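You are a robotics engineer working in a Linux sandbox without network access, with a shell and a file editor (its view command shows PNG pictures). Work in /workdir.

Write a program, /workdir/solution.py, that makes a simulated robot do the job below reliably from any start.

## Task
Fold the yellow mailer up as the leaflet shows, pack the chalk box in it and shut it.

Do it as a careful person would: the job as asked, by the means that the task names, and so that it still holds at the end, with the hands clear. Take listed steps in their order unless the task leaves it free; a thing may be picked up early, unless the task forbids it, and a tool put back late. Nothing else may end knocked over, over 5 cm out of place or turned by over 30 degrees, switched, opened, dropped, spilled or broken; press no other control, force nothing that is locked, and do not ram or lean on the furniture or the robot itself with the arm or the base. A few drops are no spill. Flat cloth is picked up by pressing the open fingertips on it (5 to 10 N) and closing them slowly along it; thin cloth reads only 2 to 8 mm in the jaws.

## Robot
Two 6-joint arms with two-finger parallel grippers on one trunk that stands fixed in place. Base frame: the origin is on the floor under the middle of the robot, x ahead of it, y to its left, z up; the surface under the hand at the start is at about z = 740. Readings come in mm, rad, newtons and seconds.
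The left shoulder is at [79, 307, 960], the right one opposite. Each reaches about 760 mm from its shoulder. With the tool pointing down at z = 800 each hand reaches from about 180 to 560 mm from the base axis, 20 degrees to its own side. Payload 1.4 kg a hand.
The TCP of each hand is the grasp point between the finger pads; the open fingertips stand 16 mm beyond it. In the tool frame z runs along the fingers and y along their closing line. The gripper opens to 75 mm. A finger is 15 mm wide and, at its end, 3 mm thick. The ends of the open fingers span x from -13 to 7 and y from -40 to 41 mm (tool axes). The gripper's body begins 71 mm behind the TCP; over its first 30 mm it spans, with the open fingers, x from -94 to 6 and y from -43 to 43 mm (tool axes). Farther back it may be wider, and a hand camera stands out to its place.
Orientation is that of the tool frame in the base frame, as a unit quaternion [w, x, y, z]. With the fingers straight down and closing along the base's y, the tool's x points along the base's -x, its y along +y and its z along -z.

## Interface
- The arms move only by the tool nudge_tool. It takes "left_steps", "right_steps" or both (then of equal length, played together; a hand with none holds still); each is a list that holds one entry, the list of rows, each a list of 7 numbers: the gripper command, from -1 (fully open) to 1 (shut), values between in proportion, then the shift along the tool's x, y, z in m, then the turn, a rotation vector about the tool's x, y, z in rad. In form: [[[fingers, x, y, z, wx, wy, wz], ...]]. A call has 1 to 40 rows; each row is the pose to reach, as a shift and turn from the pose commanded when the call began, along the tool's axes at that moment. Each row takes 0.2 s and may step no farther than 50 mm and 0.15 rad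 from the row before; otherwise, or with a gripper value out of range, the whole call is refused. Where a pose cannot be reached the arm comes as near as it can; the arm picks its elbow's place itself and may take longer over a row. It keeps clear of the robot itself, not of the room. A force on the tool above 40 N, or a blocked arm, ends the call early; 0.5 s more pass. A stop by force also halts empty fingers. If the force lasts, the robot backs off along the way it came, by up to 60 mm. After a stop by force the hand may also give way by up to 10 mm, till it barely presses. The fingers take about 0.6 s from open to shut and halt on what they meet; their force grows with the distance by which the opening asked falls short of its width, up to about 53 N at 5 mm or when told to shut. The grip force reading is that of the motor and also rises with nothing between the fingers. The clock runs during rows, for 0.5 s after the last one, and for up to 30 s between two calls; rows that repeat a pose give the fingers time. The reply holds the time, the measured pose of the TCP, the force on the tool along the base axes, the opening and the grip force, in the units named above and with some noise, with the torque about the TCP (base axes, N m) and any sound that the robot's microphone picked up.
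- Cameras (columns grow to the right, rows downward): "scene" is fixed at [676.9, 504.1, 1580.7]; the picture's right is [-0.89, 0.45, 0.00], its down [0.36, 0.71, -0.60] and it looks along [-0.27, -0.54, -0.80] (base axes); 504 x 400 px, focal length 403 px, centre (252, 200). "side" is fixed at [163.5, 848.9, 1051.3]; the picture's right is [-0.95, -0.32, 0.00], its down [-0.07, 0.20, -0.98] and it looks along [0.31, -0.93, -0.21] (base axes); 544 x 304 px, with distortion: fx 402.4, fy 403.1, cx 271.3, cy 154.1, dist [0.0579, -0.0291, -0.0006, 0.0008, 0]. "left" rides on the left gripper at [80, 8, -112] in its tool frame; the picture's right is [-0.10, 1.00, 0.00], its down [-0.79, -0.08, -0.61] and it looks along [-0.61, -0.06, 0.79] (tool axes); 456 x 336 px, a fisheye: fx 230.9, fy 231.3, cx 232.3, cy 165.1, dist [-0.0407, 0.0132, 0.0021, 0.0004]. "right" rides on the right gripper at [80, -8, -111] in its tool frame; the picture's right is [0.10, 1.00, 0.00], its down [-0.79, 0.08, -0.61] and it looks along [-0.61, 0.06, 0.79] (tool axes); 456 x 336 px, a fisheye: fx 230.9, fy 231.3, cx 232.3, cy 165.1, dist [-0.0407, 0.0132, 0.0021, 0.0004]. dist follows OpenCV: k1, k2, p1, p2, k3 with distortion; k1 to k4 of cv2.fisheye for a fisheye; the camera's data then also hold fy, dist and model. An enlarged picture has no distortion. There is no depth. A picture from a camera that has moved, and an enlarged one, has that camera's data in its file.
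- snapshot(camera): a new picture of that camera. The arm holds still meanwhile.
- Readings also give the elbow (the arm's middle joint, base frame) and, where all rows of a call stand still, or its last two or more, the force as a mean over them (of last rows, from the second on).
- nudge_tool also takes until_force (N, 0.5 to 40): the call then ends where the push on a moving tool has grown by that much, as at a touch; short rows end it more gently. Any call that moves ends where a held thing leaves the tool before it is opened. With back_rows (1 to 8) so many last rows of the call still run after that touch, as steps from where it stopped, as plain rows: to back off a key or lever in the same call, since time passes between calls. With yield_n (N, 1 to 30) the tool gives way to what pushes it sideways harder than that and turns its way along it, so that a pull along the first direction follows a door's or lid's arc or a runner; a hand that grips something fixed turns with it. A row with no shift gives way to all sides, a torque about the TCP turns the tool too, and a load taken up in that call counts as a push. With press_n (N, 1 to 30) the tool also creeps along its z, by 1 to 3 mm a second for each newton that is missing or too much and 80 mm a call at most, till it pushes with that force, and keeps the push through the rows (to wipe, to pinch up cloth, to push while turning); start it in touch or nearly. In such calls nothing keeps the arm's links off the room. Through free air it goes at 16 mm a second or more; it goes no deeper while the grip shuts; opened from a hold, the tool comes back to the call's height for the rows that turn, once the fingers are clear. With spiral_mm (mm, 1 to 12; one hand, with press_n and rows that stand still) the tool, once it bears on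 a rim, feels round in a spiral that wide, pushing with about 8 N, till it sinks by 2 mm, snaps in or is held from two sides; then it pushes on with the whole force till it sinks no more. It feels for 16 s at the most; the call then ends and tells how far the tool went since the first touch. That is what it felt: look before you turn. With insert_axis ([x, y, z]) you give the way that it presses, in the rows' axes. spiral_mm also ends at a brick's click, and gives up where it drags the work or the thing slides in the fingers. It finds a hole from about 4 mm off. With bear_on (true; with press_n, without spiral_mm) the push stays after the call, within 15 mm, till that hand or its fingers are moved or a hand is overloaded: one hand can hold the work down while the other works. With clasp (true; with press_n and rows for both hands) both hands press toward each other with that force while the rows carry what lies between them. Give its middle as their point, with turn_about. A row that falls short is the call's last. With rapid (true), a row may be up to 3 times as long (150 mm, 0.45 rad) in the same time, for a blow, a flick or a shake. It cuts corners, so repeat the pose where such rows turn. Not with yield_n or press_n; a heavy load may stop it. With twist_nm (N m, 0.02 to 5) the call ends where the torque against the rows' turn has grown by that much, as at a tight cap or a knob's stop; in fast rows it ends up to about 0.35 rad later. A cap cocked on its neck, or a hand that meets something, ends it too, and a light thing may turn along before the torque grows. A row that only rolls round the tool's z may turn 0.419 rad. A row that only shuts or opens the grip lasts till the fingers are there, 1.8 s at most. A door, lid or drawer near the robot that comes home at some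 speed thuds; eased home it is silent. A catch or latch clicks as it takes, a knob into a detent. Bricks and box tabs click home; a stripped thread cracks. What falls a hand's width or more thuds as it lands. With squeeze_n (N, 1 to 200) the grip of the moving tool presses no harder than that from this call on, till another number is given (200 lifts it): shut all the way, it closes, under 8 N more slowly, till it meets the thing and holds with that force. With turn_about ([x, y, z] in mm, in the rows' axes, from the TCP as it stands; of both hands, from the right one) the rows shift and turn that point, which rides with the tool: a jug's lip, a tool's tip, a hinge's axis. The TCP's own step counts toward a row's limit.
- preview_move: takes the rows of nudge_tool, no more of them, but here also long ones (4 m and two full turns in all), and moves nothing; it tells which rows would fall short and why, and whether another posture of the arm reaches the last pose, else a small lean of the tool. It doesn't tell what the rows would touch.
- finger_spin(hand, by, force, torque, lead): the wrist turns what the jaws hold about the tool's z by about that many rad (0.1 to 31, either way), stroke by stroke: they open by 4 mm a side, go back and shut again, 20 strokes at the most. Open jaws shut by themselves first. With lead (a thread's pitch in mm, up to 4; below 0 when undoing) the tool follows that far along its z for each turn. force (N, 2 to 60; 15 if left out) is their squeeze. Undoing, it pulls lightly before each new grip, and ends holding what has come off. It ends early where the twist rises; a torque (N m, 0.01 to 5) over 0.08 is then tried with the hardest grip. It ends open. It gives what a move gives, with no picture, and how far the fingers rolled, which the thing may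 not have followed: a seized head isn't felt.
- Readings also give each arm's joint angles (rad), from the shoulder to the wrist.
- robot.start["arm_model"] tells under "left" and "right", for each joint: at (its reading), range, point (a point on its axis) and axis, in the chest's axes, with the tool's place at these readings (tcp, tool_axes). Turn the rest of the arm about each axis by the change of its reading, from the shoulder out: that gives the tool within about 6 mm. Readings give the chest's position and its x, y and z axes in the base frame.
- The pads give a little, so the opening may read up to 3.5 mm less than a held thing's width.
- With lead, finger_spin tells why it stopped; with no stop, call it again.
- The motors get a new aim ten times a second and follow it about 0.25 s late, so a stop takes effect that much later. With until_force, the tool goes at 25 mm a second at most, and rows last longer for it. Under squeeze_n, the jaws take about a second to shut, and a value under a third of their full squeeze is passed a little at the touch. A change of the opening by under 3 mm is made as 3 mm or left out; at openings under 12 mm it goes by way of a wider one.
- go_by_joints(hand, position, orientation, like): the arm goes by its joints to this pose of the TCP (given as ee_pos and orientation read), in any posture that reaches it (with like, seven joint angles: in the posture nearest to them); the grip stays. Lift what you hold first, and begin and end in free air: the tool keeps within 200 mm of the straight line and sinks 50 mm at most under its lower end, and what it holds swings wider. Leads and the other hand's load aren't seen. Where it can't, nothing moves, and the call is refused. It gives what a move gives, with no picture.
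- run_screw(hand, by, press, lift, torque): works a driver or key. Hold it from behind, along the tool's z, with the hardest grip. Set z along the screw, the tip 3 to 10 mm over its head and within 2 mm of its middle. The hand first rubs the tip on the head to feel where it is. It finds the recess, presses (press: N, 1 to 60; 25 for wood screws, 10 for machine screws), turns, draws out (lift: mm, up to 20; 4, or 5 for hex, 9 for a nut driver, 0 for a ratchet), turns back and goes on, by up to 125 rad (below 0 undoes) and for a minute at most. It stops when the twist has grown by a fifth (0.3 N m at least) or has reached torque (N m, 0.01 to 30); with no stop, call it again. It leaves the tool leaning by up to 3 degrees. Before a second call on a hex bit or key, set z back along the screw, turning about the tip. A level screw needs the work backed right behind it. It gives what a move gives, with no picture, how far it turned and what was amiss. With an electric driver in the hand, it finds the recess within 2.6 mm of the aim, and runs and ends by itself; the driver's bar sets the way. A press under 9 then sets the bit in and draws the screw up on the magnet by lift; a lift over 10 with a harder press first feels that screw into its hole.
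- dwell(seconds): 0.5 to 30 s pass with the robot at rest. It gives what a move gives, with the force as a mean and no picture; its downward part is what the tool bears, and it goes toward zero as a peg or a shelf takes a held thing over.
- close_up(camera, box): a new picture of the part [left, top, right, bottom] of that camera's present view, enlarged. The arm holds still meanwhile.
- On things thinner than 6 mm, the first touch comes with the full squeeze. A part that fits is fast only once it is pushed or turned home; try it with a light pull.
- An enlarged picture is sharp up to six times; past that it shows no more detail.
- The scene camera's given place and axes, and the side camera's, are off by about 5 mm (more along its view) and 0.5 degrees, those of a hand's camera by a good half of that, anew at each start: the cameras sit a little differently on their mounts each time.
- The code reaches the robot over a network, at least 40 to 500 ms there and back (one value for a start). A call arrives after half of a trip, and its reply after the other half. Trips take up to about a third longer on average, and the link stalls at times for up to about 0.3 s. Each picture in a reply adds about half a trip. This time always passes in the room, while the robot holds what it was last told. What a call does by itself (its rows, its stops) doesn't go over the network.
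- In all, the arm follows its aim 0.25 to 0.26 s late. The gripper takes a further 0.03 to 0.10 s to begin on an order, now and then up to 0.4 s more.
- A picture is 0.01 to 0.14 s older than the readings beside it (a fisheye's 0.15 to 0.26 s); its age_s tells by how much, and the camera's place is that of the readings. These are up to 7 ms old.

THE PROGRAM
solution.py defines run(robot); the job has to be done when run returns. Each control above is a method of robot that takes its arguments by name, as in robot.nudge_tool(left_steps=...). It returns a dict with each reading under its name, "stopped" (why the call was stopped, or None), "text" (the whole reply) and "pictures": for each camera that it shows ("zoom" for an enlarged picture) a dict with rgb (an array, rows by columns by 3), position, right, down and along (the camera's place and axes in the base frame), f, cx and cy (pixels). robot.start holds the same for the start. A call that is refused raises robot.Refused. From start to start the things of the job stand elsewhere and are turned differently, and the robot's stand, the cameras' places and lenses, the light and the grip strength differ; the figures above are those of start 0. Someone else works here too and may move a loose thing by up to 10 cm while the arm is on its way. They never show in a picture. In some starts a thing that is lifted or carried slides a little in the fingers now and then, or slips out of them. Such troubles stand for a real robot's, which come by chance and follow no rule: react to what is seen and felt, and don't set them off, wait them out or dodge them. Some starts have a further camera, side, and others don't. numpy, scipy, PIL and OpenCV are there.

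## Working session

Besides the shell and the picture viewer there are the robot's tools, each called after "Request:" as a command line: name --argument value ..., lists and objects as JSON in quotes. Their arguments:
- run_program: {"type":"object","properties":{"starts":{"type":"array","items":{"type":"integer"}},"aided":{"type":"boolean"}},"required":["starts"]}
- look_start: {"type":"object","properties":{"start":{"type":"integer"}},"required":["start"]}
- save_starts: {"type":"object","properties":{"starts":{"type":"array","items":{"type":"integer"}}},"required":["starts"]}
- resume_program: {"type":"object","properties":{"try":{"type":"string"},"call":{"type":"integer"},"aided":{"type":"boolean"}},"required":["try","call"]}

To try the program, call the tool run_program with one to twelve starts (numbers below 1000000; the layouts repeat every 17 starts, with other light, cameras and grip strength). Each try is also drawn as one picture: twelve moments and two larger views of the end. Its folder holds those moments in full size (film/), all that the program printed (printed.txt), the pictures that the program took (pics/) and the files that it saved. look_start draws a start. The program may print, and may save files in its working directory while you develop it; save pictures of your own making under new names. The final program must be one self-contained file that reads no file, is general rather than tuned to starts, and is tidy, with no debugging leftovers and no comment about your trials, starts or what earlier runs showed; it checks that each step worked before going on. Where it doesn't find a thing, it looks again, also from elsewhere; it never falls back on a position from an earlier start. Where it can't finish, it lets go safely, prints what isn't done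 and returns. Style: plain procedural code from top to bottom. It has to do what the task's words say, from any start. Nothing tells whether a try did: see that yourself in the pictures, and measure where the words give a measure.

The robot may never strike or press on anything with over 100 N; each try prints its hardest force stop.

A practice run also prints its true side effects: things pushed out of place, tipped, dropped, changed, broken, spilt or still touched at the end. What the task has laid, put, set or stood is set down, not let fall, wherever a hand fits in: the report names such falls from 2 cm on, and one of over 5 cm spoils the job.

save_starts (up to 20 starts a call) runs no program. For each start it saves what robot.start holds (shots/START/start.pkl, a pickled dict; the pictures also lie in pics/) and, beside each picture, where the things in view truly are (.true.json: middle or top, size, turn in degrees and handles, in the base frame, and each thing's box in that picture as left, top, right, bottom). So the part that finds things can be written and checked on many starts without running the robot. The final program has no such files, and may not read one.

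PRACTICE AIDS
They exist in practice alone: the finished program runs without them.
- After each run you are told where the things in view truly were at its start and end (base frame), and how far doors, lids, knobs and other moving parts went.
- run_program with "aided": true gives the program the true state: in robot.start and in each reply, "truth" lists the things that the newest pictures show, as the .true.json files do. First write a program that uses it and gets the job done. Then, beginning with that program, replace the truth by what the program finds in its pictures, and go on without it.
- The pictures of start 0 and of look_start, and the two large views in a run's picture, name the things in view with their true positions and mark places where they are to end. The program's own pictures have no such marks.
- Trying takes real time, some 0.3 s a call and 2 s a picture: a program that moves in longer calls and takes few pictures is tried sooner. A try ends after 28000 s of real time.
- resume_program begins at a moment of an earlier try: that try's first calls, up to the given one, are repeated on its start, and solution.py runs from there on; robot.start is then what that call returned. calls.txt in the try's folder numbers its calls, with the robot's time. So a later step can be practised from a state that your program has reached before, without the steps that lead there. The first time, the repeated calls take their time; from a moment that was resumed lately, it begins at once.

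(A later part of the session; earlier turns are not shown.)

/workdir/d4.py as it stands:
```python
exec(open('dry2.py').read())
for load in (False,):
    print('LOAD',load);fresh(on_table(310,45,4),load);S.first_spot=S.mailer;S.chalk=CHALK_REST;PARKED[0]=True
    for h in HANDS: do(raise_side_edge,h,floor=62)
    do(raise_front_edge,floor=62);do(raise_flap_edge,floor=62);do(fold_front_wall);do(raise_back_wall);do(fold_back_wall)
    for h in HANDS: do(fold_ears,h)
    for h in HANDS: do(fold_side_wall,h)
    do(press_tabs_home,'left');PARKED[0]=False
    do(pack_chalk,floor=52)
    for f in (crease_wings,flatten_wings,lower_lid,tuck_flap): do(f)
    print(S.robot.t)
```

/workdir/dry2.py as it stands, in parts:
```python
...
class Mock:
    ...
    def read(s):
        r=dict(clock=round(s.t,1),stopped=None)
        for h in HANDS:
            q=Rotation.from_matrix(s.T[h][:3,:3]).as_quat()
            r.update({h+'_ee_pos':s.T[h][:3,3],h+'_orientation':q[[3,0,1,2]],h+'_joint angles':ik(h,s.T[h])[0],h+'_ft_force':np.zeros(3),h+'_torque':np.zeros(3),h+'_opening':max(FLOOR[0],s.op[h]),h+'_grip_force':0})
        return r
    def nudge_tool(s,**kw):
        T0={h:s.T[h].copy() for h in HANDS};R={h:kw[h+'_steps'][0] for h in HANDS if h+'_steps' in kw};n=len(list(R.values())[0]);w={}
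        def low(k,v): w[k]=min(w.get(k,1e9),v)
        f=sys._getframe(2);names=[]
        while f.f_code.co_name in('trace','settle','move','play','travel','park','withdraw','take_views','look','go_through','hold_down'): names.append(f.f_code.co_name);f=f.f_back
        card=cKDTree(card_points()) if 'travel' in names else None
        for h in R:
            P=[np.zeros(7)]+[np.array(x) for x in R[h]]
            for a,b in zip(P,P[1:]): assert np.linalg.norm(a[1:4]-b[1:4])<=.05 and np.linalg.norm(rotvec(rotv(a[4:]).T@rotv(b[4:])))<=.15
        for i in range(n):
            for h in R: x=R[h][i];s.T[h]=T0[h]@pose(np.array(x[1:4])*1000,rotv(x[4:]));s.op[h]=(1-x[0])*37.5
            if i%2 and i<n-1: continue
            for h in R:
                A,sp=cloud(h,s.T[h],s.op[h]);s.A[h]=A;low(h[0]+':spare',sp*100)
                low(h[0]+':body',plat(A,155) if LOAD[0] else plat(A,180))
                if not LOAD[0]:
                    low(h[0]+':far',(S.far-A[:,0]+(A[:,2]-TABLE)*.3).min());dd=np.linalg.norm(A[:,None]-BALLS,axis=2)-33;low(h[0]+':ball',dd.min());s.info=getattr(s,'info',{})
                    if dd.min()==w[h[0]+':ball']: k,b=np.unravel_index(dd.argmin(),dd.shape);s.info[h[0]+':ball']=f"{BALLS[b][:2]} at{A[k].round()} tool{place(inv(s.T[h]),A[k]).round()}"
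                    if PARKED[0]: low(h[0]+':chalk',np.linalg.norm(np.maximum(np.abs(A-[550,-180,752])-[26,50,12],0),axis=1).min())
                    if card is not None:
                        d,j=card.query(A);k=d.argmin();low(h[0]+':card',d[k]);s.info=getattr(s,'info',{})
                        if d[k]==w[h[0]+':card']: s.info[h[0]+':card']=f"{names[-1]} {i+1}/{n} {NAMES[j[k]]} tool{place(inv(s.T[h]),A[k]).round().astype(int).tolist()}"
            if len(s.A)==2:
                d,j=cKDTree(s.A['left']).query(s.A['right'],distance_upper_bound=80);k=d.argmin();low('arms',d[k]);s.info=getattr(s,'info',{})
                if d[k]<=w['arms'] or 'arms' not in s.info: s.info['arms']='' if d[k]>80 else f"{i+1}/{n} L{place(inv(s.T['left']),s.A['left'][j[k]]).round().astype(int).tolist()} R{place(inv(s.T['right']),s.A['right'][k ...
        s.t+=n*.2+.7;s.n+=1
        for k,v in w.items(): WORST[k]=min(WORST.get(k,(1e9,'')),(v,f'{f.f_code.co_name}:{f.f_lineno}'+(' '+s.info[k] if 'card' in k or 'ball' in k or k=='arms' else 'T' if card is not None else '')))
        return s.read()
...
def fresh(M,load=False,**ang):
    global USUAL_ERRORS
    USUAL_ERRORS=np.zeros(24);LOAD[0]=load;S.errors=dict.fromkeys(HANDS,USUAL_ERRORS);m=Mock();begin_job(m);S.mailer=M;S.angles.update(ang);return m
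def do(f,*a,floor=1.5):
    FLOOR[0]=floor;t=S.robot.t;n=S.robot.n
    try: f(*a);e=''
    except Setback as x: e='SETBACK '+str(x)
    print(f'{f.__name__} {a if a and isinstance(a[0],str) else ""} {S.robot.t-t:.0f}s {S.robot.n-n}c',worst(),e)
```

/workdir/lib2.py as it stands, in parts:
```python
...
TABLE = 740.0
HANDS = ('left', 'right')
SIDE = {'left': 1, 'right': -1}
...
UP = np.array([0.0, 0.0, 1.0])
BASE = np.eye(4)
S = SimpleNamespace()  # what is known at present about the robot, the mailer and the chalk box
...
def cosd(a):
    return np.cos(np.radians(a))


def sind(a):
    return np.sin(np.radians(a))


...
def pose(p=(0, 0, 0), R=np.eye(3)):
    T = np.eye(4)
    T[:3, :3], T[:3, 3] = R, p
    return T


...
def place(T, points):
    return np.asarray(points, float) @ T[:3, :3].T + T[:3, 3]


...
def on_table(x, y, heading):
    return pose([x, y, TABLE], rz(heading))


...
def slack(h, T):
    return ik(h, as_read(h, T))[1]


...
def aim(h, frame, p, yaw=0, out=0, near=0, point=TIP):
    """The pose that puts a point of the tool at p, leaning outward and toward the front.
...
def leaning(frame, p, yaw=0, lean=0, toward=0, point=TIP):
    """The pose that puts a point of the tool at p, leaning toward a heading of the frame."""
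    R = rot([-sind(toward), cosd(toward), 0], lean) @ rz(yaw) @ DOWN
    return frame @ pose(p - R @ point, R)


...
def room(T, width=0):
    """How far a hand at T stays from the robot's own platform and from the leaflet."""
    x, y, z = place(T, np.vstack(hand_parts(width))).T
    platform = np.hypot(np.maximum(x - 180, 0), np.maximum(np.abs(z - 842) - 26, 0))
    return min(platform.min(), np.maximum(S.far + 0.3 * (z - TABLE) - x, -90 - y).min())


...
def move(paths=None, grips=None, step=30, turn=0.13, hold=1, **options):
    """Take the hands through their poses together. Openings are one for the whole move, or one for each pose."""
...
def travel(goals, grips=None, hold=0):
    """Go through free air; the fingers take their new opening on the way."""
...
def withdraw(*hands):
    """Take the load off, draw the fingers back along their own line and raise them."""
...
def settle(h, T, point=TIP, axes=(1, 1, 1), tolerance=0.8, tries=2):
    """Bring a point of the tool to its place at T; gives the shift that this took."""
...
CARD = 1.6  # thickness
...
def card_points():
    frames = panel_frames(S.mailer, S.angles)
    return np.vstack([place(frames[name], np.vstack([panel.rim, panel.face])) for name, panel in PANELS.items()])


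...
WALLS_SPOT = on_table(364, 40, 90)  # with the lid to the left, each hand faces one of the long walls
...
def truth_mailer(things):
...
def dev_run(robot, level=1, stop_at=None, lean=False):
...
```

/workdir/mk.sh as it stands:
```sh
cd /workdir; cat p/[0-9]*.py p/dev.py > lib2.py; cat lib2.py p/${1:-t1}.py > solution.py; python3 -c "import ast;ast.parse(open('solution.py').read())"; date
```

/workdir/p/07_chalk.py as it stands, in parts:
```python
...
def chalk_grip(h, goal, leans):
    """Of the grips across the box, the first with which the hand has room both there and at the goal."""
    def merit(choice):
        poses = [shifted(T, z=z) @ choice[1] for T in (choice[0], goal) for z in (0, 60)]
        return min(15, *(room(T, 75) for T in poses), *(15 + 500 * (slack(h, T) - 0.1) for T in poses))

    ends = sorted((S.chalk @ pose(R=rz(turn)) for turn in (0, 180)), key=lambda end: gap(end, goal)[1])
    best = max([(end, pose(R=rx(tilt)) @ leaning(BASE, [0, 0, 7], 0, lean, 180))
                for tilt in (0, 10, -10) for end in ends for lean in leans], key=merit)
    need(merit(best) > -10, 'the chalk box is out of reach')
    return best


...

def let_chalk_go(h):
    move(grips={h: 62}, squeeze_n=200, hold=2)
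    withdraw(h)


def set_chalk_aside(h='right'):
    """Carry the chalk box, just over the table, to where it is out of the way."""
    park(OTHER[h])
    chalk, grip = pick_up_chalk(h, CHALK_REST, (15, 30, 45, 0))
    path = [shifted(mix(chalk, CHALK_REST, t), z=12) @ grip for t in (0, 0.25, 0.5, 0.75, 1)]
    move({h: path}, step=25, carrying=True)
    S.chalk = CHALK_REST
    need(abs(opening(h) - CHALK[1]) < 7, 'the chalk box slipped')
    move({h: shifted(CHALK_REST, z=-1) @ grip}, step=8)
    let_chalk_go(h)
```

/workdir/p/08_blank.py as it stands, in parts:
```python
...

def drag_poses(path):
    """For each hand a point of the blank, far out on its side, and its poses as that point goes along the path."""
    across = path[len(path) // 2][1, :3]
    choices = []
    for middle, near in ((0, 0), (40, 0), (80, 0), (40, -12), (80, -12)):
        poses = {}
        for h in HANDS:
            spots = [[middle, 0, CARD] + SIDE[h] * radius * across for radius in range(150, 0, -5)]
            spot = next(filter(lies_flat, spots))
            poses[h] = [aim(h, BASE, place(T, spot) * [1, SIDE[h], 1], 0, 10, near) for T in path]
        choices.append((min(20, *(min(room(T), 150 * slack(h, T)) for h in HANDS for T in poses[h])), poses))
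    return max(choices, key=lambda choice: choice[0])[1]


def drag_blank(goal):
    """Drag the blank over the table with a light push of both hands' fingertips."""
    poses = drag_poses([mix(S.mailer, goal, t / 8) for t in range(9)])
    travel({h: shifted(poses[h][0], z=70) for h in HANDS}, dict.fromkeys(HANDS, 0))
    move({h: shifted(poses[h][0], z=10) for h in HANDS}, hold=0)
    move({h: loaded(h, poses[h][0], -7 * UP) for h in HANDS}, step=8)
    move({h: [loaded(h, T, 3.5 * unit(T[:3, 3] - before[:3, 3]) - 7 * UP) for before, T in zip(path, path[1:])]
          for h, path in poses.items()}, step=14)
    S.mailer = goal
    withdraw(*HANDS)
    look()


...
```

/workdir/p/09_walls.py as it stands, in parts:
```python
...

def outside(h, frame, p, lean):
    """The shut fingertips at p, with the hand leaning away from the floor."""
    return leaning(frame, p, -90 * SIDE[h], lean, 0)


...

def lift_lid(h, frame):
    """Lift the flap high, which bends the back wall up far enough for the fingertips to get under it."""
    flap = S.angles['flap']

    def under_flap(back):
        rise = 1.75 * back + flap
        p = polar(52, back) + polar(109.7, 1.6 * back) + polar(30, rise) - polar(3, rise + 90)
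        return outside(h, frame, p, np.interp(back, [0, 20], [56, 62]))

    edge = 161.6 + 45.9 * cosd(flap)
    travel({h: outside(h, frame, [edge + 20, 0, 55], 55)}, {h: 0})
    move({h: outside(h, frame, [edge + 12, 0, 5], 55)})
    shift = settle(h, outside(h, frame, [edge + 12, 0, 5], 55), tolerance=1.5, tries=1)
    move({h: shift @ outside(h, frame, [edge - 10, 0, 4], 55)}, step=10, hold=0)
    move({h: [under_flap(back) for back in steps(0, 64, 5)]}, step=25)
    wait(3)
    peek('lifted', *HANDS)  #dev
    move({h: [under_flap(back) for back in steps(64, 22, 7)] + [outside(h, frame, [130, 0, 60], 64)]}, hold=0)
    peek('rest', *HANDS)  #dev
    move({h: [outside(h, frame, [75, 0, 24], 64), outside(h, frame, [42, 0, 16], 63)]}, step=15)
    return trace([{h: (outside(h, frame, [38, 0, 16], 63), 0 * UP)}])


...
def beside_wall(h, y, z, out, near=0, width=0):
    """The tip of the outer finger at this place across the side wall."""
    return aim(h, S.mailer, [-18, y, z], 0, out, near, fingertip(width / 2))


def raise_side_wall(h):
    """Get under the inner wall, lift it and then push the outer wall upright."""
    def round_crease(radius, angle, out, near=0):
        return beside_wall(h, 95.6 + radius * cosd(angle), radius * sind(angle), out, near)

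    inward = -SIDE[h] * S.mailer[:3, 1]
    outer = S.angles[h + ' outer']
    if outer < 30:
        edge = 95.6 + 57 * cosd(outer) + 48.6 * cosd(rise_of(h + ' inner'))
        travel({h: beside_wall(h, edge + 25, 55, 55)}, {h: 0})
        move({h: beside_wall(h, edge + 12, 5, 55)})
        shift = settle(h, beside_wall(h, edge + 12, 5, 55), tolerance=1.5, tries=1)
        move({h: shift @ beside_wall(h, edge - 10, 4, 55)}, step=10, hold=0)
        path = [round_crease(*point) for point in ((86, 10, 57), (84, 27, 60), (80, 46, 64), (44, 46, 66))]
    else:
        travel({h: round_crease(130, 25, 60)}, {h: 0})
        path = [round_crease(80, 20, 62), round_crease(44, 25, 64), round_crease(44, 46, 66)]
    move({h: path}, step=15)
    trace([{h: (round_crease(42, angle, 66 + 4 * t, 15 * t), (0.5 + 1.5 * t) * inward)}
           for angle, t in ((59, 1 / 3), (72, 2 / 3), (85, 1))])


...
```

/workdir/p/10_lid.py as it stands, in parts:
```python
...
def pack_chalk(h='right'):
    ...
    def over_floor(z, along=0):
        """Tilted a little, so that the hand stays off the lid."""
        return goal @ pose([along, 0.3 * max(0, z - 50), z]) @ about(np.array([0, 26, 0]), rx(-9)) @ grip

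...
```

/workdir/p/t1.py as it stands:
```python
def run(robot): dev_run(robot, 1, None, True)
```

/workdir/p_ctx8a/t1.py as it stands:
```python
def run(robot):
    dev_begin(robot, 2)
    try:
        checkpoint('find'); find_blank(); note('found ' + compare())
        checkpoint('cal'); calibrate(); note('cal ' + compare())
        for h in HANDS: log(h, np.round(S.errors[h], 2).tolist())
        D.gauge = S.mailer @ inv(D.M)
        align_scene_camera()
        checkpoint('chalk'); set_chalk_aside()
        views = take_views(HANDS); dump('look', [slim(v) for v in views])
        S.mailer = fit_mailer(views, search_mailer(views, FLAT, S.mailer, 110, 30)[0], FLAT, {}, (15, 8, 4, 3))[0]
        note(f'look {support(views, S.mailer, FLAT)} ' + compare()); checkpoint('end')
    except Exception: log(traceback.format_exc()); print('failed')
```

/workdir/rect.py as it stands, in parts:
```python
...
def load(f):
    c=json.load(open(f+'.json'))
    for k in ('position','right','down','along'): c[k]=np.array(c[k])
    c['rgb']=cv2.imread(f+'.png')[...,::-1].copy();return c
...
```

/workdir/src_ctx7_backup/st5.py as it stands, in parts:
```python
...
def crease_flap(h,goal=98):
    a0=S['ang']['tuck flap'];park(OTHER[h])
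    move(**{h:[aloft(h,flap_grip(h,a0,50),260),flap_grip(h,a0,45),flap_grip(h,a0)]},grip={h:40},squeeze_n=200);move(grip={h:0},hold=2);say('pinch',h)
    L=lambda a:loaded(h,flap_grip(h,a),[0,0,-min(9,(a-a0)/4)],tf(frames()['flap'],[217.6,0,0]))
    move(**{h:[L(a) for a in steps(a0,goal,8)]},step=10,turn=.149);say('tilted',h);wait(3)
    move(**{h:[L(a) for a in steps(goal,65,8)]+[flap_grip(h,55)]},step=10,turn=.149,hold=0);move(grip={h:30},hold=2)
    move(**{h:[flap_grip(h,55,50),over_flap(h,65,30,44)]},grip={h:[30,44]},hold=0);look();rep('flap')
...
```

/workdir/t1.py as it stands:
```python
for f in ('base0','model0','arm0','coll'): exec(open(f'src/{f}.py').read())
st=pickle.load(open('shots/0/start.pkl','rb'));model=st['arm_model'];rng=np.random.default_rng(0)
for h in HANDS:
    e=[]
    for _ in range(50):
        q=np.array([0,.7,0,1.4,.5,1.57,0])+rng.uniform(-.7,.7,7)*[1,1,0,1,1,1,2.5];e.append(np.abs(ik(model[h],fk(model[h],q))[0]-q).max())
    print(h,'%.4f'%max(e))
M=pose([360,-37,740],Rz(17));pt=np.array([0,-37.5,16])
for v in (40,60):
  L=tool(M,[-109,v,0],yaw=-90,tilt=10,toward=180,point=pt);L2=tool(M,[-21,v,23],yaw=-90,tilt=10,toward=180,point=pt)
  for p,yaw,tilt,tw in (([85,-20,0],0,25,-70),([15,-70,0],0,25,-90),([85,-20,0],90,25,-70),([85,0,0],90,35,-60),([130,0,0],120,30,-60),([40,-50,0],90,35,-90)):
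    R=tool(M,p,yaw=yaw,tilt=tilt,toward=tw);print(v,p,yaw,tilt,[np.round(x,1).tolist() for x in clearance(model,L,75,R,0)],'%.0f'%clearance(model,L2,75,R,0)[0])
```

```bash
cd /workdir && python3 - <<'E'
f='p/09_walls.py';s=open(f).read()
s=s.replace('''def outside(h, frame, p, lean):
    """The shut fingertips at p, with the hand leaning away from the floor."""
    return leaning(frame, p, -90 * SIDE[h], lean, 0)''','''def outside(h, frame, p, lean, swivel=0):
    """The shut fingertips at p, with the hand leaning away from the floor."""
    return leaning(frame, p, swivel - 90 * SIDE[h], lean, swivel)''')
s=s.replace('''        return outside(h, frame, p, np.interp(back, [0, 20], [56, 62]))

    edge = 161.6 + 45.9 * cosd(flap)
    travel({h: outside(h, frame, [edge + 20, 0, 55], 55)}, {h: 0})
    move({h: outside(h, frame, [edge + 12, 0, 5], 55)})
    shift = settle(h, outside(h, frame, [edge + 12, 0, 5], 55), tolerance=1.5, tries=1)
    move({h: shift @ outside(h, frame, [edge - 10, 0, 4], 55)}, step=10, hold=0)
''','''        return outside(h, frame, p, np.interp(back, [0, 20], [56, 62]), np.interp(back, [0, 20], [13, 0]))

    get_under(h, outside(h, frame, [161.6 + 45.9 * cosd(flap), 0, 4.5], 55, 13), frame[:3, 0])
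''')
s=s.replace('''def lift_lid(''','''def get_under(h, T, outward):
    """Slide the shut fingertips in under a raised edge; T is their pose right below it."""
    travel({h: pose(20 * outward + 50 * UP) @ T}, {h: 0})
    move({h: pose(12 * outward) @ T})
    shift = settle(h, pose(12 * outward) @ T, tolerance=1.5, tries=1)
    move({h: shift @ pose(-10 * outward) @ T}, step=10, hold=0)


def lift_lid(''')
s=s.replace('''        travel({h: beside_wall(h, edge + 25, 55, 55)}, {h: 0})
        move({h: beside_wall(h, edge + 12, 5, 55)})
        shift = settle(h, beside_wall(h, edge + 12, 5, 55), tolerance=1.5, tries=1)
        move({h: shift @ beside_wall(h, edge - 10, 4, 55)}, step=10, hold=0)
''','''        get_under(h, beside_wall(h, edge, 4.5, 55, 15), -inward)
''').replace('''    def round_crease(radius, angle, out, near=0):
        return beside_wall(h, 95.6 + radius * cosd(angle), radius * sind(angle), out, near)''','''    def round_crease(radius, angle, out):
        return beside_wall(h, 95.6 + radius * cosd(angle), radius * sind(angle), out, 15)''').replace("66 + 4 * t, 15 * t)","66 + 4 * t)")
open(f,'w').write(s)
E
sed -i 's/for load in (False,)/for load in (False,True)/' d4.py; sh mk.sh;python3 d4.py | grep -E "@|SETB|LOAD"
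cat > d6.py <<'E'
exec(open('dry2.py').read())
import json
for n in range(17):
    T={}
    for f in glob.glob(f'shots/{n}/pics/*.true.json'):
        for t in json.load(open(f))['things']: T[t['name']]=t
    fresh(truth_mailer(list(T.values())));S.far=max(595,card_points()[:,0].max()+20);c=T['chalk box'];S.chalk=on_table(*c['centre'][:2],c['yaw'])
    print(n,end=' ');PARKED[0]=False;do(set_chalk_aside,floor=52);S.first_spot=on_table(max(310,S.mailer[0,3]-30),45,4);PARKED[0]=True
    print('  ',end=' ');do(bring_blank,S.first_spot);print('  ',end=' ');do(bring_blank,WALLS_SPOT)
E
python3 d6.py | grep -E "@|SETB"
```

```text
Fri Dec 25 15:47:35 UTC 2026
LOAD False
fold_front_wall  61s 32c arms=21@swing_wall:1219 2/2 L[-75, -43, -65] R[1, 43, -58] 
raise_back_wall  48s 29c l:ball=18@get_under:1258 [455 500] at[418. 480. 801.] tool[-115.   37. -135.] 
fold_ears ('left',) 90s 40c arms=40@carry_box:1103 7/20 L[-100, -43, -58] R[6, 0, 16] 
fold_ears ('right',) 69s 32c r:chalk=11@fold_ear:1329 arms=43@fold_ear:1330 2/2 L[-2, -42, -84] R[97, -5, -109] 
pack_chalk  24s 11c r:far=3@pick_up_chalk:1011 r:card=2@pack_chalk:1465 look 1/14 flap tool[-80, -43, -58] 
lower_lid  26s 6c r:card=17@lower_lid:1549 travel 13/14 flap tool[6, 0, 16] 
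tuck_flap  51s 20c l:far=0@tuck_flap:1583 
LOAD True
fold_ears ('left',) 93s 40c arms=40@carry_box:1103 7/20 L[-100, -43, -58] R[6, 0, 16] 
tuck_flap  55s 20c arms=44@tuck_flap:1589 1/7 L[6, 0, 11] R[-6, -37, 16] 
1 set_chalk_aside  20s 9c r:far=5@let_chalk_go:1018 
   bring_blank  16s 6c l:ball=14@drag_blank:1071 [494 399] at[472. 374. 807.] tool[-100.   43.  -58.] 
3 set_chalk_aside  15s 9c r:far=11@let_chalk_go:1018 
   bring_blank  0s 0c  SETBACK the right hand cannot reach its place
   bring_blank  26s 12c l:ball=1@drag_blank:1071 [539 382] at[540. 380. 807.] tool[-50.  43. -58.] 
8 set_chalk_aside  18s 9c r:far=11@let_chalk_go:1018 
12 set_chalk_aside  18s 9c r:far=17@let_chalk_go:1018 
   bring_blank  0s 0c  SETBACK the right hand cannot reach its place
   bring_blank  0s 0c  SETBACK the right hand cannot reach its place
15 set_chalk_aside  16s 9c r:body=0@pick_up_chalk:1011 r:far=13@let_chalk_go:1018 
```

```bash
cd /workdir && python3 - <<'E'
f='p/07_chalk.py';s=open(f).read()
a=s.index('def let_chalk_go');b=s.index('def set_chalk_aside');s=s[:a]+s[b:]
s=s.replace("    let_chalk_go(h)\n","    move(grips={h: 66}, hold=2, squeeze_n=200)\n    withdraw(h)\n").replace("(15, 30, 45, 0))","(15, 30, 45, 0, -15, -28))")
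open(f,'w').write(s)
f='p/10_lid.py';s=open(f).read()
s=s.replace("    let_chalk_go(h)\n","    move(grips={h: 61}, hold=2, squeeze_n=200)\n    move({h: [over_floor(50), over_floor(90)]}, hold=0)\n").replace("0.3 * max(0, z - 50)","0.6 * max(0, z - 56)")
open(f,'w').write(s)
f='p/08_blank.py';s=open(f).read()
a=s.index('def drag_poses');b=s.index('def drag_blank')
s=s[:a]+'''def drag_poses(path):
    """For each hand, its poses on a point far out on its side of the blank, as the blank goes along the path."""
    def merit(h, poses):
        return min(20, *(min(room(T), 150 * slack(h, T)) for T in poses[::4]))

    across, choices = path[len(path) // 2][1, :3], []
    for middle in (0, 40, 80):
        poses = {}
        for h in HANDS:
            spot = next(filter(lies_flat, [[middle, 0, CARD] + SIDE[h] * far * across for far in range(150, 0, -5)]))
            poses[h] = max(([aim(h, BASE, place(T, spot) * [1, SIDE[h], 1], 0, out, near) for T in path]
                            for out, near in ((10, 0), (10, -12), (24, 14), (36, 24))), key=lambda way: merit(h, way))
        choices.append(poses)
    return max(choices, key=lambda poses: min(merit(h, poses[h]) for h in HANDS))


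'''+s[b:]
open(f,'w').write(s)
f='d6.py';s=open(f).read()
s=s.replace("    print(n,end=' ')","    BALLS=np.array([[*B[n][1],773]]);print(n,end=' ')").replace("import json","import json\nB=[(0, (539, 382)), (1, (502, 519)), (2, (561, 467)), (3, (494, 399)), (4, (541, 548)), (5, (702, 390)), (6, (576, 427)), (7, (617, 444)), (8, (481, 458)), (9, (473, 413)), (10, (489, 476)), (11, (539, 447)), (12, (455, 500)), (13, (541, 476)), (14, (606, 544)), (15, (570, 439)), (16, (502, 491))]").replace("print('  ',end","print(n,end")
open(f,'w').write(s)
f='dry2.py';s=open(f).read()
s=s.replace("(S.far-A[:,0]+(A[:,2]-TABLE)*.3).min()","np.maximum(S.far-A[:,0]+(A[:,2]-TABLE)*.3,-90-A[:,1]).min()")
open(f,'w').write(s)
E
sh mk.sh; python3 d6.py | grep -E "@|SETB"
```

```text
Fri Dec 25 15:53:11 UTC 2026
15 set_chalk_aside  16s 9c r:body=7@pick_up_chalk:1011 r:far=16@set_chalk_aside:1026 
```

```bash
cd /workdir && python3 - <<'E'
f='p/07_chalk.py';s=open(f).read()
s=s.replace('''leaning(BASE, [0, 0, 7], 0, lean, 180))
                for tilt in (0, 10, -10) for end in ends for lean in leans], key=merit)''','''leaning(BASE, [along, 0, 7], 0, lean, 180))
                for tilt, along in ((0, 0), (0, 22), (10, 0), (-10, 0)) for end in ends for lean in leans], key=merit)''')
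open(f,'w').write(s)
E
sed -i 's/for n in range(17)/for n in (1,15)/' d6.py; sh mk.sh; python3 d6.py | grep -E "@|SETB"
```

```text
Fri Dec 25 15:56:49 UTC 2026
15 set_chalk_aside  16s 9c r:body=7@pick_up_chalk:1011 r:far=16@set_chalk_aside:1026 
```

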